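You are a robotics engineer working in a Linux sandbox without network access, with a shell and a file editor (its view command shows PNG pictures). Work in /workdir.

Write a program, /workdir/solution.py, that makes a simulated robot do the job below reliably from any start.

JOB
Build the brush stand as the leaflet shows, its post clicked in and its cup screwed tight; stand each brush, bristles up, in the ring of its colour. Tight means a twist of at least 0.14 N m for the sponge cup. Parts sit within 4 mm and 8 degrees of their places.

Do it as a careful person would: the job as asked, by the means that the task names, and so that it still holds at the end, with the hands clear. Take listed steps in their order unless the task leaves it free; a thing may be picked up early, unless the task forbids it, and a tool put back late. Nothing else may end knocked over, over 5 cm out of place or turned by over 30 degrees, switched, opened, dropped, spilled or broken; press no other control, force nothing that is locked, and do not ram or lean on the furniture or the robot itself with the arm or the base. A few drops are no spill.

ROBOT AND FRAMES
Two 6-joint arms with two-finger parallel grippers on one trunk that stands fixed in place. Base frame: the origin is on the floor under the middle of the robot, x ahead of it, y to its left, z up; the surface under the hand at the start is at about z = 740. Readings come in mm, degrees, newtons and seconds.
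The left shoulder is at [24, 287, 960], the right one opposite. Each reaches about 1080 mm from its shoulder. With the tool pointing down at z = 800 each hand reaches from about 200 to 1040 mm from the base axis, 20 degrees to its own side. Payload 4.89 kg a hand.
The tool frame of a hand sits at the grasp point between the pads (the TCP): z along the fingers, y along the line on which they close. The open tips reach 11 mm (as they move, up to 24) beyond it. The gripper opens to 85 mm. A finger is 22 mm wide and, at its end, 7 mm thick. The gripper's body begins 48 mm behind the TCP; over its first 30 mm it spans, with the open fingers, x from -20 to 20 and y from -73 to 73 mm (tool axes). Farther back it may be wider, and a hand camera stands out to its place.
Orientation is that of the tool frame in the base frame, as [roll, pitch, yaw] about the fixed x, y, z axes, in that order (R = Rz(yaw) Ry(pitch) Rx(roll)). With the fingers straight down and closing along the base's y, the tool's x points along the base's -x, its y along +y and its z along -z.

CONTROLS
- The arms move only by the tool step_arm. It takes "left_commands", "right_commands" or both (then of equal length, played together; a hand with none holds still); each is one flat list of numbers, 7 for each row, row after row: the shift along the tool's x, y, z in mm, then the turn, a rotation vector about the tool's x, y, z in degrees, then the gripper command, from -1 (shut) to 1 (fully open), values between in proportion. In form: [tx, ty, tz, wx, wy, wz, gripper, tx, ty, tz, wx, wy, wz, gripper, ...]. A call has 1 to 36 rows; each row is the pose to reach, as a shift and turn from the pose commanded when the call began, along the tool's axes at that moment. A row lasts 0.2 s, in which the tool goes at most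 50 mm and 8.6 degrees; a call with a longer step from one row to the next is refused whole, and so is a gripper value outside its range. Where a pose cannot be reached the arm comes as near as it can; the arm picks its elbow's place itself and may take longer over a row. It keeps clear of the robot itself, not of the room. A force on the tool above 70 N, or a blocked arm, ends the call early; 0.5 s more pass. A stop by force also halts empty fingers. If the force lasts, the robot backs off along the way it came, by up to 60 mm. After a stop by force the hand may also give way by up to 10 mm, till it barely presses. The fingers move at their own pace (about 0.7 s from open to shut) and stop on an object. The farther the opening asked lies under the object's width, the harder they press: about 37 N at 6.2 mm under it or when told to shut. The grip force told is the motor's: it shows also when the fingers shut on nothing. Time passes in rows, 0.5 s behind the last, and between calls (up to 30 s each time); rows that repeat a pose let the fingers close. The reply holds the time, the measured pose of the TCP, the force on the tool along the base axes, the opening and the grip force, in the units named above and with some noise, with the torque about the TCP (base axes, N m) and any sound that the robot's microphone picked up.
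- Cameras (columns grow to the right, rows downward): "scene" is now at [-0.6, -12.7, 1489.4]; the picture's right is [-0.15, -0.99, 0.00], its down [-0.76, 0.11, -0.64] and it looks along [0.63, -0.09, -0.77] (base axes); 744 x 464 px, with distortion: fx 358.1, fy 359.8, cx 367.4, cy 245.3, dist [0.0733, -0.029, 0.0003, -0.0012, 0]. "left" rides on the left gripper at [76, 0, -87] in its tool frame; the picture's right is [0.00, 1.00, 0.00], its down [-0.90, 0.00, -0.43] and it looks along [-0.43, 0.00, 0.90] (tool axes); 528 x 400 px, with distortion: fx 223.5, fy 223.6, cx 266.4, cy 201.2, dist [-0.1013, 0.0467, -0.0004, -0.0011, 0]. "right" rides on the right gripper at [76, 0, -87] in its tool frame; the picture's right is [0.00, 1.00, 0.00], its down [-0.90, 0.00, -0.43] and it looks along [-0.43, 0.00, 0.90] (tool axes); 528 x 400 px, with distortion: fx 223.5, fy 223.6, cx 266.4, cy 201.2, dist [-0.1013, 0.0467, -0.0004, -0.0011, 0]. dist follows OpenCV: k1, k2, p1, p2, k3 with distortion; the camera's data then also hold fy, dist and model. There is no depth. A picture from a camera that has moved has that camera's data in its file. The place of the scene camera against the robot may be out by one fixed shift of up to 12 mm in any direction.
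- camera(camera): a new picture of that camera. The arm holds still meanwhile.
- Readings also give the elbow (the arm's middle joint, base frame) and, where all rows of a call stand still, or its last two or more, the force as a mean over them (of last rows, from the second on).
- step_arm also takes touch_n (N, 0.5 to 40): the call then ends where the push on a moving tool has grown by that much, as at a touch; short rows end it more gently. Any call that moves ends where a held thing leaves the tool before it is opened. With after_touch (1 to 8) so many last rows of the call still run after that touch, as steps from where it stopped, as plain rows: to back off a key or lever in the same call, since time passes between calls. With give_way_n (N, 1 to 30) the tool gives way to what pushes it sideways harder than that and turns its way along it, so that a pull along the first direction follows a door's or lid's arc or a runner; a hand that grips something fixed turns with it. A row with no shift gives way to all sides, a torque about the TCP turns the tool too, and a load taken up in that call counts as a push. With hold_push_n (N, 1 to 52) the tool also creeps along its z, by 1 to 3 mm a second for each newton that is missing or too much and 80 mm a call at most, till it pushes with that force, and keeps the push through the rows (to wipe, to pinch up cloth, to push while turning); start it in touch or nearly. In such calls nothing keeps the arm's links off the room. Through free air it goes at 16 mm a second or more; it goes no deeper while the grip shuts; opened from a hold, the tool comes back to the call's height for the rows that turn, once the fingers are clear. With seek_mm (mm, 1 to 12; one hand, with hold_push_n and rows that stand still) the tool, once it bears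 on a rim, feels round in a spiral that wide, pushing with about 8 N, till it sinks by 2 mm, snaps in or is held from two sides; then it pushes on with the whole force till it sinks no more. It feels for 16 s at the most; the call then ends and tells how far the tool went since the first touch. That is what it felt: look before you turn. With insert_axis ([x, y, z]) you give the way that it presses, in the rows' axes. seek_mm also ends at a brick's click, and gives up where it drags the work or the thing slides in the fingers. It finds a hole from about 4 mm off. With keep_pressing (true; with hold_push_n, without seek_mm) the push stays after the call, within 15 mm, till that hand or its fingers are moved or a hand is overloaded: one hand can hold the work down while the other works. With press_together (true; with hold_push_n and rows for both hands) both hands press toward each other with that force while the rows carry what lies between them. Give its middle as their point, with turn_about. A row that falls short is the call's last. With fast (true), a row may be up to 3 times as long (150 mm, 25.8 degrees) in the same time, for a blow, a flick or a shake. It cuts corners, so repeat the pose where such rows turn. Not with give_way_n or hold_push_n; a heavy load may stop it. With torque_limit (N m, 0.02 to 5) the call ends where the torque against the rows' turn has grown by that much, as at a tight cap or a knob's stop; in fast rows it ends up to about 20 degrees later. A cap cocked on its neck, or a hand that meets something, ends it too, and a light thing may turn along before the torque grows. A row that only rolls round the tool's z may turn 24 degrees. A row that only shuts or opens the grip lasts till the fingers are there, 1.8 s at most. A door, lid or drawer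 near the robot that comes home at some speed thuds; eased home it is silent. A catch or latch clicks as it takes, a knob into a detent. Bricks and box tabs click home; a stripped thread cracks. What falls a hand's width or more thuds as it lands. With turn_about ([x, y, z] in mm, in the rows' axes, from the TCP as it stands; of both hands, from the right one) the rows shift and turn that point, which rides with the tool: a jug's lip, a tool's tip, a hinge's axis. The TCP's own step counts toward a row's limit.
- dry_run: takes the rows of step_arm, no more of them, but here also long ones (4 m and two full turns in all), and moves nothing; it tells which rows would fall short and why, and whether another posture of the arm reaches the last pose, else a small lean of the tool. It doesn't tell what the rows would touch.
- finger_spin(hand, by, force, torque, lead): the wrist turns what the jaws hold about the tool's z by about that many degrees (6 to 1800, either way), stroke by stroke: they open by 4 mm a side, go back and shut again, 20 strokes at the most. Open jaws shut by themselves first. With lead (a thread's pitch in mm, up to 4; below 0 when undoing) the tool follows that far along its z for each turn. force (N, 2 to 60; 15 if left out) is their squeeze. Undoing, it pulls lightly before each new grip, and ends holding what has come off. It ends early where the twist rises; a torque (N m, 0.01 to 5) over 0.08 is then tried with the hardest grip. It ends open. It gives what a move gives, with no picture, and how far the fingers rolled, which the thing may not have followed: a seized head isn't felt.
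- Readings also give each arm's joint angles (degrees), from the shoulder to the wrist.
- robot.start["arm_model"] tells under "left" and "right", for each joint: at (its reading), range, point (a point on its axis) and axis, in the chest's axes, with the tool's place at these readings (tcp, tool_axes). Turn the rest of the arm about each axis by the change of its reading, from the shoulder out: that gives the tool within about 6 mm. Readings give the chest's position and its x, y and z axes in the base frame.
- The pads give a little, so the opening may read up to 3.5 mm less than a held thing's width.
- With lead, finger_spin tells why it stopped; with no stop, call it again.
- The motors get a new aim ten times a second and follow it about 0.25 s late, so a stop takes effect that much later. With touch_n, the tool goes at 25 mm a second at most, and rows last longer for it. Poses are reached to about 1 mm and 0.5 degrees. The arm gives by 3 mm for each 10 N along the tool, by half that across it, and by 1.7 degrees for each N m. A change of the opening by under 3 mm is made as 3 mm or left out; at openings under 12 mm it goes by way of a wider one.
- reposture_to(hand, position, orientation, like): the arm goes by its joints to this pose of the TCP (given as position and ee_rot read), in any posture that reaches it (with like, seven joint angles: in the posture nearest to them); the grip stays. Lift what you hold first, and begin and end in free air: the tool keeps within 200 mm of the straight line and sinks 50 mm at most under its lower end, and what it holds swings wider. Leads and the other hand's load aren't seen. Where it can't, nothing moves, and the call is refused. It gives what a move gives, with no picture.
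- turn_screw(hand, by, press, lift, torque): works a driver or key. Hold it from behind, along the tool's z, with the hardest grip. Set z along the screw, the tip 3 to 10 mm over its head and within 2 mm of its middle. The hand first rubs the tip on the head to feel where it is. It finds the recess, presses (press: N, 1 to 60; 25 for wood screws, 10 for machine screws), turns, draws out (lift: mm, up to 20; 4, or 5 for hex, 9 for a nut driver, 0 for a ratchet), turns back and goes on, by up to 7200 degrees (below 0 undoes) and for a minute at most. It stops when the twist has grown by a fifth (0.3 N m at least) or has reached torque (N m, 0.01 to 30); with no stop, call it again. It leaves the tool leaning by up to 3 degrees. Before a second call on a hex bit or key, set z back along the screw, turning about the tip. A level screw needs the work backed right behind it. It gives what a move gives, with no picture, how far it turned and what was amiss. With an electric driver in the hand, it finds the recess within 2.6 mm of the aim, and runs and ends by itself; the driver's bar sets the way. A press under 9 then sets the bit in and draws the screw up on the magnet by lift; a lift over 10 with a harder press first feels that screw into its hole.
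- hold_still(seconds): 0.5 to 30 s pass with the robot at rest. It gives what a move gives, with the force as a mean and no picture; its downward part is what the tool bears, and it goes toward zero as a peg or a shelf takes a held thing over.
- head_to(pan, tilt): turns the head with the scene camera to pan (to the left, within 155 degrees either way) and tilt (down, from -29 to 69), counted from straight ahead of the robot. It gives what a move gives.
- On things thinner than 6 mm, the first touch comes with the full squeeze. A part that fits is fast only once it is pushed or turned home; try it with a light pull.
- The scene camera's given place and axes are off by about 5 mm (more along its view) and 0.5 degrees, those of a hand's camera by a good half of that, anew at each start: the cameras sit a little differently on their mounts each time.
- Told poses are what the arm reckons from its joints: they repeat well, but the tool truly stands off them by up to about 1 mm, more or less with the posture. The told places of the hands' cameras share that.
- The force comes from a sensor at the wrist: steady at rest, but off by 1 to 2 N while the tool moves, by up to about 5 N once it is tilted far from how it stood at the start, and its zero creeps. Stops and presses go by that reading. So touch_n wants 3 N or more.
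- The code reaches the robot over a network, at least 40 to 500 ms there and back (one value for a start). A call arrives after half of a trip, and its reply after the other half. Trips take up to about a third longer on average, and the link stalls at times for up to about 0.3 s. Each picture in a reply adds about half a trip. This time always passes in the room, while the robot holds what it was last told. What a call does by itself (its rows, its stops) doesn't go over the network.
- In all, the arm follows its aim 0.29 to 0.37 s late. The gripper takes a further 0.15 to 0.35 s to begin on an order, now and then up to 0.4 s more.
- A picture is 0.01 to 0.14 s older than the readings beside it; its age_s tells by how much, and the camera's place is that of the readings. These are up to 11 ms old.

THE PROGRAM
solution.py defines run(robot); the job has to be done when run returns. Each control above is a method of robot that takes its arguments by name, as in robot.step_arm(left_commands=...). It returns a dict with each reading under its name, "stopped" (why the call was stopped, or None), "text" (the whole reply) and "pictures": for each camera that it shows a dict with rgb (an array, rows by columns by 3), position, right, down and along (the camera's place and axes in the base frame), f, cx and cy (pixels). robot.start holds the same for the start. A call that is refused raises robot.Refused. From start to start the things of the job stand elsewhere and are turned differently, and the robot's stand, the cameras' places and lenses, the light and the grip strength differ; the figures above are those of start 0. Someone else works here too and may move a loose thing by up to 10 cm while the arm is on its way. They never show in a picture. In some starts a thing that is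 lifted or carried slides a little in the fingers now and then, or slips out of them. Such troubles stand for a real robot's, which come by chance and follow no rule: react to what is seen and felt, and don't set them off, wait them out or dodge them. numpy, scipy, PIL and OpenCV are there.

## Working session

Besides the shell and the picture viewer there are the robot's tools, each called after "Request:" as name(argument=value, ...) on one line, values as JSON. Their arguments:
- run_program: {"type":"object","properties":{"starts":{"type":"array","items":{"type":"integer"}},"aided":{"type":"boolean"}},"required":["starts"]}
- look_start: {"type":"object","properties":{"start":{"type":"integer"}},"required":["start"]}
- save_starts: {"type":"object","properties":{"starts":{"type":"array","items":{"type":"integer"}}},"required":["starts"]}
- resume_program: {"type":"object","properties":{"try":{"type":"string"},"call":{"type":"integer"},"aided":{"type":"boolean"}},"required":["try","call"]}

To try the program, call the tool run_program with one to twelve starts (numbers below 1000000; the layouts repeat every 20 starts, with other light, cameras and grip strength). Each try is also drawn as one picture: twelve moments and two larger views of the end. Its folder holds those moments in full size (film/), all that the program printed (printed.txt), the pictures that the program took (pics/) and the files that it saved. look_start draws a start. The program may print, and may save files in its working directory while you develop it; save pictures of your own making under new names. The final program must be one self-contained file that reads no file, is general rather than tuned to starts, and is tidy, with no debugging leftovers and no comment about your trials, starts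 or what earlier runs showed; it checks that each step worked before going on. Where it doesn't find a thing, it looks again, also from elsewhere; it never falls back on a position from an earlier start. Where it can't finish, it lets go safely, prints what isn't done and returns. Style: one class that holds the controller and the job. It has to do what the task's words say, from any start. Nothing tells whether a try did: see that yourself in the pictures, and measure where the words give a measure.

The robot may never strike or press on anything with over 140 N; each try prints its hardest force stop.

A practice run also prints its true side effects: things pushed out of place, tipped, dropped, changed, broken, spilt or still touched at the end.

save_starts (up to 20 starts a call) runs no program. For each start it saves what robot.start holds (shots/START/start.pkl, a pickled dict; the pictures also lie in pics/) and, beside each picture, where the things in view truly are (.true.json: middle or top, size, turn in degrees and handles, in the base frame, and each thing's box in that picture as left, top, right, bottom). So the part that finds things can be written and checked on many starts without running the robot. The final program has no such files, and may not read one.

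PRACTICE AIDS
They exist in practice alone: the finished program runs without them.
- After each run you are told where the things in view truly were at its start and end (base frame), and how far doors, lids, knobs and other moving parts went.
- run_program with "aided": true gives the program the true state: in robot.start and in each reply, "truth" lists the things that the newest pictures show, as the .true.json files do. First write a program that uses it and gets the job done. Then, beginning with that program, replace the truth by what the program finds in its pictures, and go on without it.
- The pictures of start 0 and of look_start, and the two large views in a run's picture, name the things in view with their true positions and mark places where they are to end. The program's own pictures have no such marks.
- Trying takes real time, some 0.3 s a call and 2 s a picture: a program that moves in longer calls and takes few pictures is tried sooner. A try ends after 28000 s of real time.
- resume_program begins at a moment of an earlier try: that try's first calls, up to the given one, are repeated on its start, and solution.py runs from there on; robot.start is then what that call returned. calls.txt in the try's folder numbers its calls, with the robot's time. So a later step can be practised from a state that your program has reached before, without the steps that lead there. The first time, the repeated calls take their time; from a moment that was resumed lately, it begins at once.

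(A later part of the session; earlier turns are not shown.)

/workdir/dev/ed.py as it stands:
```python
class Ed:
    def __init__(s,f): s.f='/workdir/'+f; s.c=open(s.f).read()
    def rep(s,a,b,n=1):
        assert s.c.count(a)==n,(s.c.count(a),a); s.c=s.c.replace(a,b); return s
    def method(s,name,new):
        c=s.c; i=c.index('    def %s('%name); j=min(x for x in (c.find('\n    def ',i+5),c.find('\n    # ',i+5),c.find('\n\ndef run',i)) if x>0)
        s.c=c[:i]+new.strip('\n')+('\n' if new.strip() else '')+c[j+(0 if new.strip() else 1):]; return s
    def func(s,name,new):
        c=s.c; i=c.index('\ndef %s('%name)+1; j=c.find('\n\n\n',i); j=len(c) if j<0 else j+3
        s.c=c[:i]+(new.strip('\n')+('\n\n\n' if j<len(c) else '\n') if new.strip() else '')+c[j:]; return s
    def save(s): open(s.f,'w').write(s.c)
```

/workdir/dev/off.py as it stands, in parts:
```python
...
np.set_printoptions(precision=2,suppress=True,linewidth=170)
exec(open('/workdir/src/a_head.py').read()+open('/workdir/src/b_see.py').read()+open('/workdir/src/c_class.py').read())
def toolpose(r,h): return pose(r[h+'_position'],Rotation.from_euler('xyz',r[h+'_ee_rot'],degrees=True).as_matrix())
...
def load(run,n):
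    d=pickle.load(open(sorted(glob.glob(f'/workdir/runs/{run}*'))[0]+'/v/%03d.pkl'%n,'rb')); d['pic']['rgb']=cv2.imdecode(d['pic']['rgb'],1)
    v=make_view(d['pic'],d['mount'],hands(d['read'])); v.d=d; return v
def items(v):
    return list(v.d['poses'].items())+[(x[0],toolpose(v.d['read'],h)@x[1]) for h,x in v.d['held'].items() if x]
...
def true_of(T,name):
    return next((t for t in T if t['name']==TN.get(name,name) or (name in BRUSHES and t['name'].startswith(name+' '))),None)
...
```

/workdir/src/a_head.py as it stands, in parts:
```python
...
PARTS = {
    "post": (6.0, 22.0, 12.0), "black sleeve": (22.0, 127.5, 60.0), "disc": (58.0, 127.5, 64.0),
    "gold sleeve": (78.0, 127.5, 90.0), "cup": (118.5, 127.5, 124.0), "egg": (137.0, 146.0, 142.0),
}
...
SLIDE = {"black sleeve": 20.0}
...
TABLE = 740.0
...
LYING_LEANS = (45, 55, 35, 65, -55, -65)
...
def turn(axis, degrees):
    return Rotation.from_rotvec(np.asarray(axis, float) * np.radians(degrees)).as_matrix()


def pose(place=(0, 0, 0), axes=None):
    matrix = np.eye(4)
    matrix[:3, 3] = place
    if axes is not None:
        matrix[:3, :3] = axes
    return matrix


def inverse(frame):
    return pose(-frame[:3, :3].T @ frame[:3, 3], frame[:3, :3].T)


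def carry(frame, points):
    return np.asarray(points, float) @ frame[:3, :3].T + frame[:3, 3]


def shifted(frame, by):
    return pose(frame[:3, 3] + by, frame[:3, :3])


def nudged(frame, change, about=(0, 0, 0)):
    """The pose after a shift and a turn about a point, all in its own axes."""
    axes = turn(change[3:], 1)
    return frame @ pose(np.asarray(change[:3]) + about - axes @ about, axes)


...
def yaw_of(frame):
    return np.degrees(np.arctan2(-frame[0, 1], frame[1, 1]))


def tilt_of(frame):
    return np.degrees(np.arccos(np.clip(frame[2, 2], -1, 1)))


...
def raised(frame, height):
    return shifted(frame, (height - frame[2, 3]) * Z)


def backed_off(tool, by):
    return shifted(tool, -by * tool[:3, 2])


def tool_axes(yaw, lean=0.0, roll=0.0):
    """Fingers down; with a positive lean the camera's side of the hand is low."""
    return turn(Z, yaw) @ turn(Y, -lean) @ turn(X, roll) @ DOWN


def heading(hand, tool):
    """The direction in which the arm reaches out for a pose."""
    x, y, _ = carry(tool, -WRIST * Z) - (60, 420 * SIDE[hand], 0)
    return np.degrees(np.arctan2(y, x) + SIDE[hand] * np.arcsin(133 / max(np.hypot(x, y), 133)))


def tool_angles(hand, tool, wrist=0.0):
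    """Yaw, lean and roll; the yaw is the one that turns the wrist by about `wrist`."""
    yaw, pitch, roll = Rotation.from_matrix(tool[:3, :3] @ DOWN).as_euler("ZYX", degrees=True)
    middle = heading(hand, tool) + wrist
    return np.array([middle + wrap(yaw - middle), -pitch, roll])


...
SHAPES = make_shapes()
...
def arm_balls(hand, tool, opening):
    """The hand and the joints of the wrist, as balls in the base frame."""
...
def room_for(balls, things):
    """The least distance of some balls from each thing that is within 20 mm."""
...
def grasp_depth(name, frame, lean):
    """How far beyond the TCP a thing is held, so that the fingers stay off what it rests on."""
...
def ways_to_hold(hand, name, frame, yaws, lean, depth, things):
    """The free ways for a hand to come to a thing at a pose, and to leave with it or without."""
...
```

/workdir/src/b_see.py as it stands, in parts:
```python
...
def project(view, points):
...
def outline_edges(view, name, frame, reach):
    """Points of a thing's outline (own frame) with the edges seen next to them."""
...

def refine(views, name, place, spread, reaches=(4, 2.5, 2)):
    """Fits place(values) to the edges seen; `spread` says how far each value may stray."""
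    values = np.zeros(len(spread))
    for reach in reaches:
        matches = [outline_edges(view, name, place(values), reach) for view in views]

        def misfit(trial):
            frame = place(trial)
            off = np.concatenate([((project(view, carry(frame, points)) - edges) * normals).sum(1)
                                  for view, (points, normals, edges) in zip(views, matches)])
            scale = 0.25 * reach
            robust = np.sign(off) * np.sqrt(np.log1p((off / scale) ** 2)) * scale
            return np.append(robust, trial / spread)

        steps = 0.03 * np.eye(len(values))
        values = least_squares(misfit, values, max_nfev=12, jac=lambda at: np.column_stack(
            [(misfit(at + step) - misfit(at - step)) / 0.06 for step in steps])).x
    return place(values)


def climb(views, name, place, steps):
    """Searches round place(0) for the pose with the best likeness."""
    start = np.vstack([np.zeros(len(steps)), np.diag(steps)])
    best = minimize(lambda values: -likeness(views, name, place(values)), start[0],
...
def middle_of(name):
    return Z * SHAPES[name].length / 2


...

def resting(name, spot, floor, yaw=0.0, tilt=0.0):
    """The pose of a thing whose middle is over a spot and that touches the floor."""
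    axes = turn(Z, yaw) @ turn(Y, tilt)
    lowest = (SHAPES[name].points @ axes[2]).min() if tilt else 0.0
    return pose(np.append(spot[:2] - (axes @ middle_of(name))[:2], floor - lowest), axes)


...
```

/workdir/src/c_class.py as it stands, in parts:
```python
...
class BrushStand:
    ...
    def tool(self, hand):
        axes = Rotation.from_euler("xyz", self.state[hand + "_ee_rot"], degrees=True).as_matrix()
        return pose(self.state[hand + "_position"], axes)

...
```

View /workdir/pics/a.png

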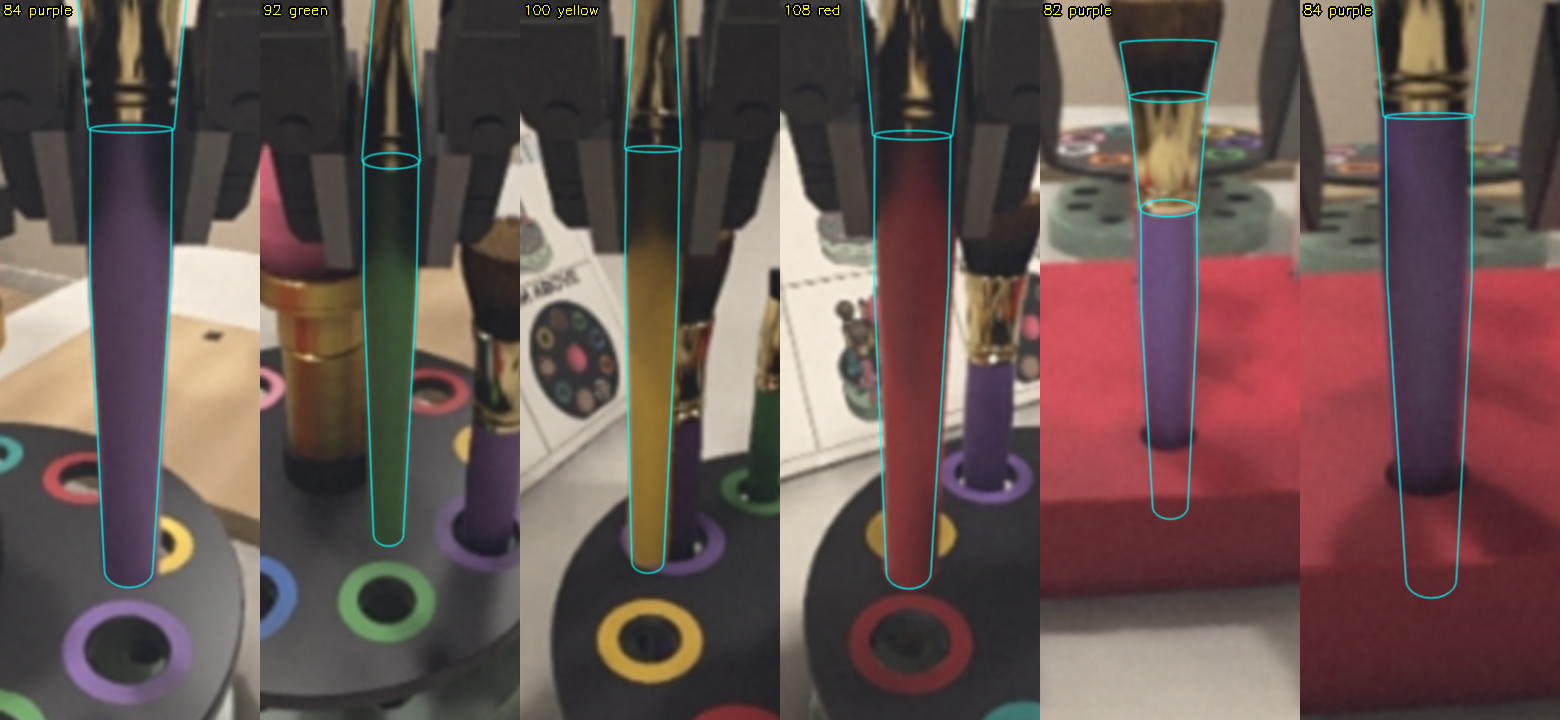

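```bash
cd /workdir && python3 - <<'E'
exec(open('dev/ed.py').read())
Ed('src/b_see.py').func('refine','''
def refine(views, name, place, spread, reaches=(4, 2.5, 2)):
    """Fits place(values) to the edges seen; `spread` says how far each value may stray.

    Blur makes outlines look wider or narrower, so their growth is fitted along."""
    spread = np.append(spread, 0.5)
    values = np.zeros(len(spread))
    for reach in reaches:
        matches = [outline_edges(view, name, place(values[:-1]), reach) for view in views]

        def misfit(trial):
            frame = place(trial[:-1])
            off = np.concatenate([((project(view, carry(frame, points)) - edges) * normals).sum(1)
                                  for view, (points, normals, edges) in zip(views, matches)])
            off, scale = off + trial[-1], 0.25 * reach
            robust = np.sign(off) * np.sqrt(np.log1p((off / scale) ** 2)) * scale
            return np.append(robust, trial / spread)

        steps = 0.03 * np.eye(len(values))
        values = least_squares(misfit, values, max_nfev=12, jac=lambda at: np.column_stack(
            [(misfit(at + step) - misfit(at - step)) / 0.06 for step in steps])).x
    return place(values[:-1])
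''').rep('''def resting(''','''def grip_moves(name, tool, held):
    """place(x, z, pitch, spin): a held thing moved between the pads."""
    grip = carry(held, SHAPES[name].grip * Z)

    def place(values):
        x, z, pitch, spin = values
        slid = nudged(pose(grip), np.array([0, 0, 0, 0, pitch, 0])) @ shifted(held, -grip)
        return tool @ slid @ pose(axes=turn(Z, spin)) + pose(0 * X) * 0
    return place


def resting(''').save()
E
sed -n '/^def grip_moves/,/^def resting/p' src/b_see.py >/dev/null
python3 - <<'E'
exec(open('/workdir/dev/ed.py').read())
Ed('src/b_see.py').func('grip_moves','''
def grip_moves(name, tool, held):
    """place(across, along, pitch, spin): a held thing moved between the pads."""
    grip = tool @ held @ pose(SHAPES[name].grip * Z)
    hinge = held[1, :3]

    def place(values):
        across, along, pitch, spin = values
        slid = pose(across * np.cross(hinge, Z) + along * Z, turn(hinge, pitch) @ turn(Z, spin))
        return grip @ slid @ pose(-SHAPES[name].grip * Z)
    return place
''').save()
E
cat > dev/t7.py <<'E'
# in-hand fit test: t7.py runglob
exec(open('/workdir/dev/off.py').read())
def cases(pat):
  for run in sorted(glob.glob('/workdir/runs/'+pat)):
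    L=open(run+'/log.txt').read().split('\n')
    for i,l in enumerate(L):
        if '> check_grip' in l and 'view' in L[i+1]:
            yield run.split('/')[-1],int(L[i+1].split()[3]),l.split()[-1]
def truepose(t,name,like):
    c=np.array(t['centre'],float); T=like.copy(); T[:3,3]+=c-carry(T,middle_of(name)+(4*X if name=='disc' else 0)); return T
def fit(v,name,tool,held,sp=(1.5,4,4,.3),reaches=(12,7,4,2.5,2)):
    return refine([v],name,grip_moves(name,tool,held),sp,reaches)
if __name__=='__main__':
  for run,n,h in cases(sys.argv[1]):
    v=load(run,n); name,H=v.d['held'][h]; tool=toolpose(v.d['read'],h); t=true_of(list(v.d['truth'].values()),name)
    if t is None or t['tilt']>0: continue
    T=truepose(t,name,tool@H); T[:3,:3]=turn(Z,yaw_of(T)); T=truepose(t,name,T); HT=inverse(tool)@T
    ax=np.cross(tool[:3,1],Z); e=lambda F:'%5.1f %5.1f %4.1f|'%((F-T)[:3,3]@ax,(F-T)[2,3],tilt_of(F))
    out=e(tool@H)+e(fit(v,name,tool,H))+'  '
    for d in ((0,6,0,0),(0,-6,0,0),(0,0,6,0),(0,0,-6,0),(3,0,0,0)):
        out+=e(fit(v,name,tool,inverse(tool)@grip_moves(name,tool,HT)(d)))
    print('%-12s %3d %-12s'%(run,n,name),out)
E
python3 dev/t7.py '014*'; grep -A3 "choose_grasp left black" runs/014_start8/log.txt | head -3; grep -B3 "> pick left black" runs/014_start8/log.txt | head -4 | cut -c1-200;  grep -B3 "> pick left egg" runs/014_start17/log.txt | head -4| cut -c1-200; grep -c dry runs/014_start8/calls.txt runs/014_start17/calls.txt
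```

```text
014_start0    18 post          -0.4  -0.1  0.2|  0.7  -2.2  0.4|   -4.0   9.9  3.3|  2.6  -5.1  1.6|-10.8  -1.1  7.8|  1.2  -2.9  0.7|  1.1  -2.7  1.3|
014_start0    29 black sleeve  -0.3  -0.1  0.1|  0.4   0.0  1.0|   -0.3   0.7  0.4|  0.8  -0.9  0.2| -0.3  -0.2  2.0|  1.4  -0.1  3.4|  1.7  -2.4  1.5|
014_start0    40 disc           0.4   0.1  0.2|  0.4   0.3  0.2|    0.3   0.6  0.3|  0.4   0.3  0.1|  0.3   0.5  0.3|  0.4   0.4  0.0|  0.4   0.3  0.2|
014_start0    51 gold sleeve    0.3   0.0  0.1|  0.4  -0.2  0.2|   -0.0   0.7  0.9|  1.2  -0.7  0.8| -0.4  -0.2  2.4|  0.9   0.5  3.0|  1.6  -2.0  1.7|
014_start0    67 cup            0.3   0.8  0.1|  1.0   0.5  1.1|    0.2   1.4  0.6|  1.6  -0.3  2.0| -0.5   1.6  3.4|  1.3   0.4  3.4|  1.3  -0.6  1.7|
014_start0    78 egg            0.9   0.6  0.0|  0.7  -1.9  0.3|   -0.1  -0.8  0.5|  1.0  -2.3  0.4| -0.0  -1.7  1.5|  0.9  -1.1  1.8|  2.0  -3.9  0.4|
014_start0    86 purple         4.6  -0.3  0.2| -1.2   0.2  3.8|   -5.9   0.5  3.5| -5.8   0.5  3.6| -6.8   0.6  4.3| -5.6   0.5  3.1| -5.6   0.4  4.9|
014_start0    89 purple         4.7   0.0  0.3| -0.8   0.8  3.2|   -6.6   6.1  3.9| -4.9   1.0  3.1|-10.2   1.5  6.2| -1.2   1.0  0.6| -1.3   0.8  2.6|
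014_start1    18 post           0.5  -0.3  0.2| -8.6  -5.4  5.7|   -4.9   8.0  3.7| -8.6  -5.8  6.0|-10.1  -1.5  7.5| -0.3  -3.4  0.1| -0.7  -2.4  2.1|
014_start1    29 black sleeve   0.2  -0.2  0.2|  1.0  -0.3  0.9|    0.6   0.5  1.6|  1.3  -0.7  0.9|  0.6  -0.4  0.6|  1.1   0.4  2.9|  1.7  -2.0  1.4|
014_start1    40 disc           0.1  -0.0  0.1|  0.7  -0.7  0.2|    0.7  -0.7  0.2|  0.7  -0.8  0.2|  0.7  -0.7  0.3|  0.7  -0.7  0.2|  0.7  -0.8  0.3|
014_start1    51 gold sleeve    0.2  -0.7  0.2|  1.5  -0.8  2.1|    1.1  -0.1  2.8|  1.7  -1.3  1.7|  1.1  -1.1  0.2|  1.6  -0.2  4.0|  2.2  -2.6  0.8|
014_start1    65 cup            0.4   0.5  0.3|  1.9  -0.7  1.9|    1.2  -0.1  0.8|  2.2  -1.0  2.3|  1.2  -0.2  0.2|  2.9  -1.2  3.9|  2.9  -1.9  1.4|
014_start1    76 egg            1.2  -0.1  0.3|  0.4  -2.3  2.3|   -4.0   7.0  5.9|  0.3  -2.0  2.0| -0.2  -2.0  2.9|  0.3  -0.4  0.8|  1.0  -3.4  3.2|
014_start1    84 purple         1.3  -0.5  0.2| -2.2   1.5  2.1|   -7.8   6.7  4.5| -6.9   1.5  4.4|-12.1   4.0  7.8| -2.3   1.8  1.0| -1.7   1.0  2.9|
014_start1    92 green         -1.0   0.0  0.2| -3.5   3.9  1.4|   -3.9   4.4  2.3| -5.9  -0.9  3.6|-14.8   5.0  9.4| -2.9   3.6  1.4| -3.5   4.0  3.9|
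014_start1   100 yellow         0.5   0.5  0.3| -5.5   6.4  3.6|   -5.8   6.5  3.5| -9.5  -4.2  5.4|-16.2   6.2 10.2| -5.5   6.3  2.7| -5.4   6.3  4.9|
014_start1   108 red            3.7   0.1  0.2| -3.6   3.2  4.5|   -3.9   4.1  2.1| -1.1  -5.3  0.5|-12.2   4.6  7.7| -3.8   4.1  1.7| -3.6   3.2  4.0|
014_start17   18 post           0.8   0.1  0.2| -9.0  -3.0  6.7|   -3.9   8.3  3.1| -7.7  -5.5  5.5| -8.6  -3.2  5.6|  3.7  -3.2  3.2|  1.0  -2.7  1.0|
014_start17   29 black sleeve   1.4   0.1  0.2|  2.0   0.1  0.5|    0.7   2.2  1.6|  1.8   0.4  1.3|  0.8   1.0  0.7|  1.6   1.7  3.6|  1.9  -0.8  1.4|
014_start17   40 disc           0.9  -0.2  0.1|  1.0   0.6  0.5|    0.2   1.7  1.7|  1.5   0.8  1.7|  0.1   1.1  2.6|  1.6   1.1  2.7|  1.3   1.0  1.0|
014_start17   51 gold sleeve    1.0   0.6  0.3|  1.1   0.5  0.1|   -0.3   2.4  0.2|  1.2   0.5  0.3| -0.3   1.1  2.7|  0.7   1.8  2.5|  1.2  -0.8  2.6|
014_start17   62 cup            0.4   0.3  0.2|  1.7   0.2  1.0|    0.3   1.8  1.4|  2.0  -0.0  3.1| -0.4   1.8  5.0|  1.8   0.6  3.7|  2.0  -0.5  2.0|
014_start8    18 post           0.0   0.2  0.2|  2.2  -3.6  1.7|   -0.4   2.7  0.4|  3.0  -4.8  1.7|-10.3   1.2  7.7|  1.9  -2.6  1.4|  1.0  -0.4  1.6|
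 145.7    > choose_grasp left black sleeve
 145.7    ! choose_grasp RuntimeError('there is no free way to take the black sleeve')
 145.7   ! pick RuntimeError('there is no free way to take the black sleeve')
 145.7        [(0.74, [505, 274, 754], 89), (0.52, [499, 273, 758], 0)]
 145.7    < search [] cpu 0.1 black sleeve [505.  273.6 753.5] yaw 1.5 tilt 90.0 | err [-0.  -0.4  0.5] yaw 180.0 tilt 90
 145.7   < study True cpu 0.3 black sleeve [505.2 273.6 753.7] yaw 0.2 tilt 88.7 | err [ 0.2 -0.4  0.7] yaw 180.0 tilt 90
 145.7   > pick left black sleeve
 382.8        [(0.86, [296, 207, 759], 95), (0.81, [296, 207, 757], 114), (0.73, [297, 208, 761], 77), (0.59, [305, 207, 767], 0)]
 382.8    < search [] cpu 0.3 egg [296.3 206.7 758.7] yaw -177.2 tilt 95.0 | err [ 1.3 -1.3  0.7] yaw 165.0 tilt 98
 382.8   < study True cpu 0.4 egg [296.  206.6 759. ] yaw -178.3 tilt 98.8 | err [ 1.  -1.4  1. ] yaw 165.0 tilt 98
 382.8   > pick left egg
runs/014_start8/calls.txt:23
runs/014_start17/calls.txt:355
```

```bash
cd /workdir && cat > dev/t6.py <<'E'
exec(open('/workdir/dev/off.py').read())
run,n=sys.argv[1],sys.argv[2]; hand='left'
P=pickle.load(open(f'/workdir/runs/{run}/end.pkl','rb'))['poses']; fr=P[n]
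target=raised(P['foot'],TABLE+PARTS[n][0]+SLIDE.get(n,0)); things={k:v for k,v in P.items() if k!=n}
for f in [fr]+[fr@pose(SHAPES[n].length*Z,turn(X,180))]*('sleeve' in n):
  for lean in LYING_LEANS:
    d=grasp_depth(n,f,lean); yaw=0 if lean>0 else 180; tool=backed_off(f@pose(SHAPES[n].grip*Z,tool_axes(yaw,lean)),d)
    r={k:float(room_for(arm_balls(hand,tool,SHAPES[n].width+12),{k:P[k]})[-1].round(1)) for k in P}
    print(lean,round(d,1),tool[:3,3].round(),tool_angles(hand,tool).round(),round(heading(hand,tool)),{k:v for k,v in r.items() if v<10},len(ways_to_hold(hand,n,f,[yaw],lean,d,things)), len(ways_to_hold(hand,n,target,range(0,360,15),lean,d,things)))
E
python3 dev/t6.py 014_start8 'black sleeve'; python3 dev/t6.py 014_start17 egg
```

```text
45 17.7 [531. 276. 766.] [-11. -43. -15.] 2 {'table': -2.5, 'board': -2.9, 'cup': 9.5, 'egg': -12.5, 'black sleeve': 6.1} 0 17
55 16.7 [528. 276. 767.] [ -7. -33. -13.] 3 {'table': -2.4, 'board': -0.2, 'egg': -11.3, 'black sleeve': 6.0} 0 15
35 18.4 [533. 276. 764.] [-15. -53. -19.] 1 {'table': -2.7, 'board': -4.7, 'cup': -1.9, 'egg': -12.6, 'black sleeve': 6.1} 0 19
65 15.5 [525. 277. 768.] [ -5. -24. -12.] 3 {'table': -2.3, 'board': 2.0, 'egg': -5.7, 'black sleeve': 6.0} 0 11
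-55 10.0 [524. 275. 762.] [173.  33.  13.] 3 {'table': -7.9, 'board': -0.2, 'egg': -11.4, 'black sleeve': 6.1} 0 17
-65 10.0 [522. 276. 763.] [175.  24.  12.] 3 {'table': -7.3, 'board': 2.9, 'egg': -5.9, 'black sleeve': 6.0} 0 10
45 18.4 [479. 276. 766.] [-169.  -45.   16.] 5 {'table': -2.6, 'black sleeve': 6.1} 0 17
55 17.4 [482. 276. 767.] [-172.  -35.   14.] 6 {'table': -2.4, 'black sleeve': 6.1} 0 15
35 19.2 [476. 276. 764.] [-164.  -54.   20.] 4 {'table': -2.7, 'black sleeve': 6.1} 0 19
65 16.2 [485. 276. 768.] [186. -25.  12.] 6 {'table': -2.3, 'black sleeve': 6.0} 0 11
-55 10.0 [487. 275. 761.] [  8.  35. -14.] 5 {'table': -8.3, 'black sleeve': 6.1} 0 17
-65 10.0 [488. 275. 762.] [  6.  25. -12.] 6 {'table': -7.8, 'black sleeve': 6.0} 0 10
45 10.0 [289. 206. 765.] [-177.  -54.    1.] -44 {'table': 3.5, 'egg': 6.0} 1 20
55 10.1 [290. 207. 767.] [-178.  -44.    1.] -38 {'table': 3.4, 'egg': 6.1} 1 18
35 10.0 [288. 206. 764.] [-177.  -64.    2.] -50 {'table': -8.7, 'egg': 6.1} 0 21
65 10.0 [292. 207. 768.] [-178.  -34.    1.] -31 {'table': 3.6, 'egg': 6.0} 1 15
-55 10.0 [290. 207. 766.] [ 2. 44. -1.] -38 {'table': 3.3, 'egg': 6.1} 1 23
-65 10.0 [292. 207. 768.] [ 2. 34. -1.] -31 {'table': 3.6, 'egg': 6.0} 1 23
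```

```bash
cd /workdir && wc -l src/*.py dev/*.py && cat build.sh
```

```text
  381 src/a_head.py
  295 src/b_see.py
  536 src/c_class.py
   39 dev/cam.py
    7 dev/crop.py
   11 dev/e1.py
   24 dev/e2.py
   32 dev/e3.py
   23 dev/e4.py
   14 dev/e5.py
   11 dev/ed.py
   70 dev/lib0.py
   11 dev/m1.py
   31 dev/m2.py
   17 dev/m3.py
   12 dev/m4.py
   71 dev/m5.py
   40 dev/m6.py
   18 dev/mont.py
   34 dev/off.py
    7 dev/show.py
   14 dev/t1.py
   12 dev/t2.py
   18 dev/t3.py
   21 dev/t4.py
   16 dev/t5.py
    9 dev/t6.py
   22 dev/t7.py
   71 dev/wrap.py
 1867 total
#!/bin/bash
cd /workdir
cat src/a_head.py src/b_see.py src/c_class.py > solution.py
if [ -n "$1" ]; then cat dev/wrap.py >> solution.py; fi
if [ -n "$2" ]; then cat dev/$2.py >> solution.py; fi
python3 -m py_compile solution.py && wc -l solution.py
```

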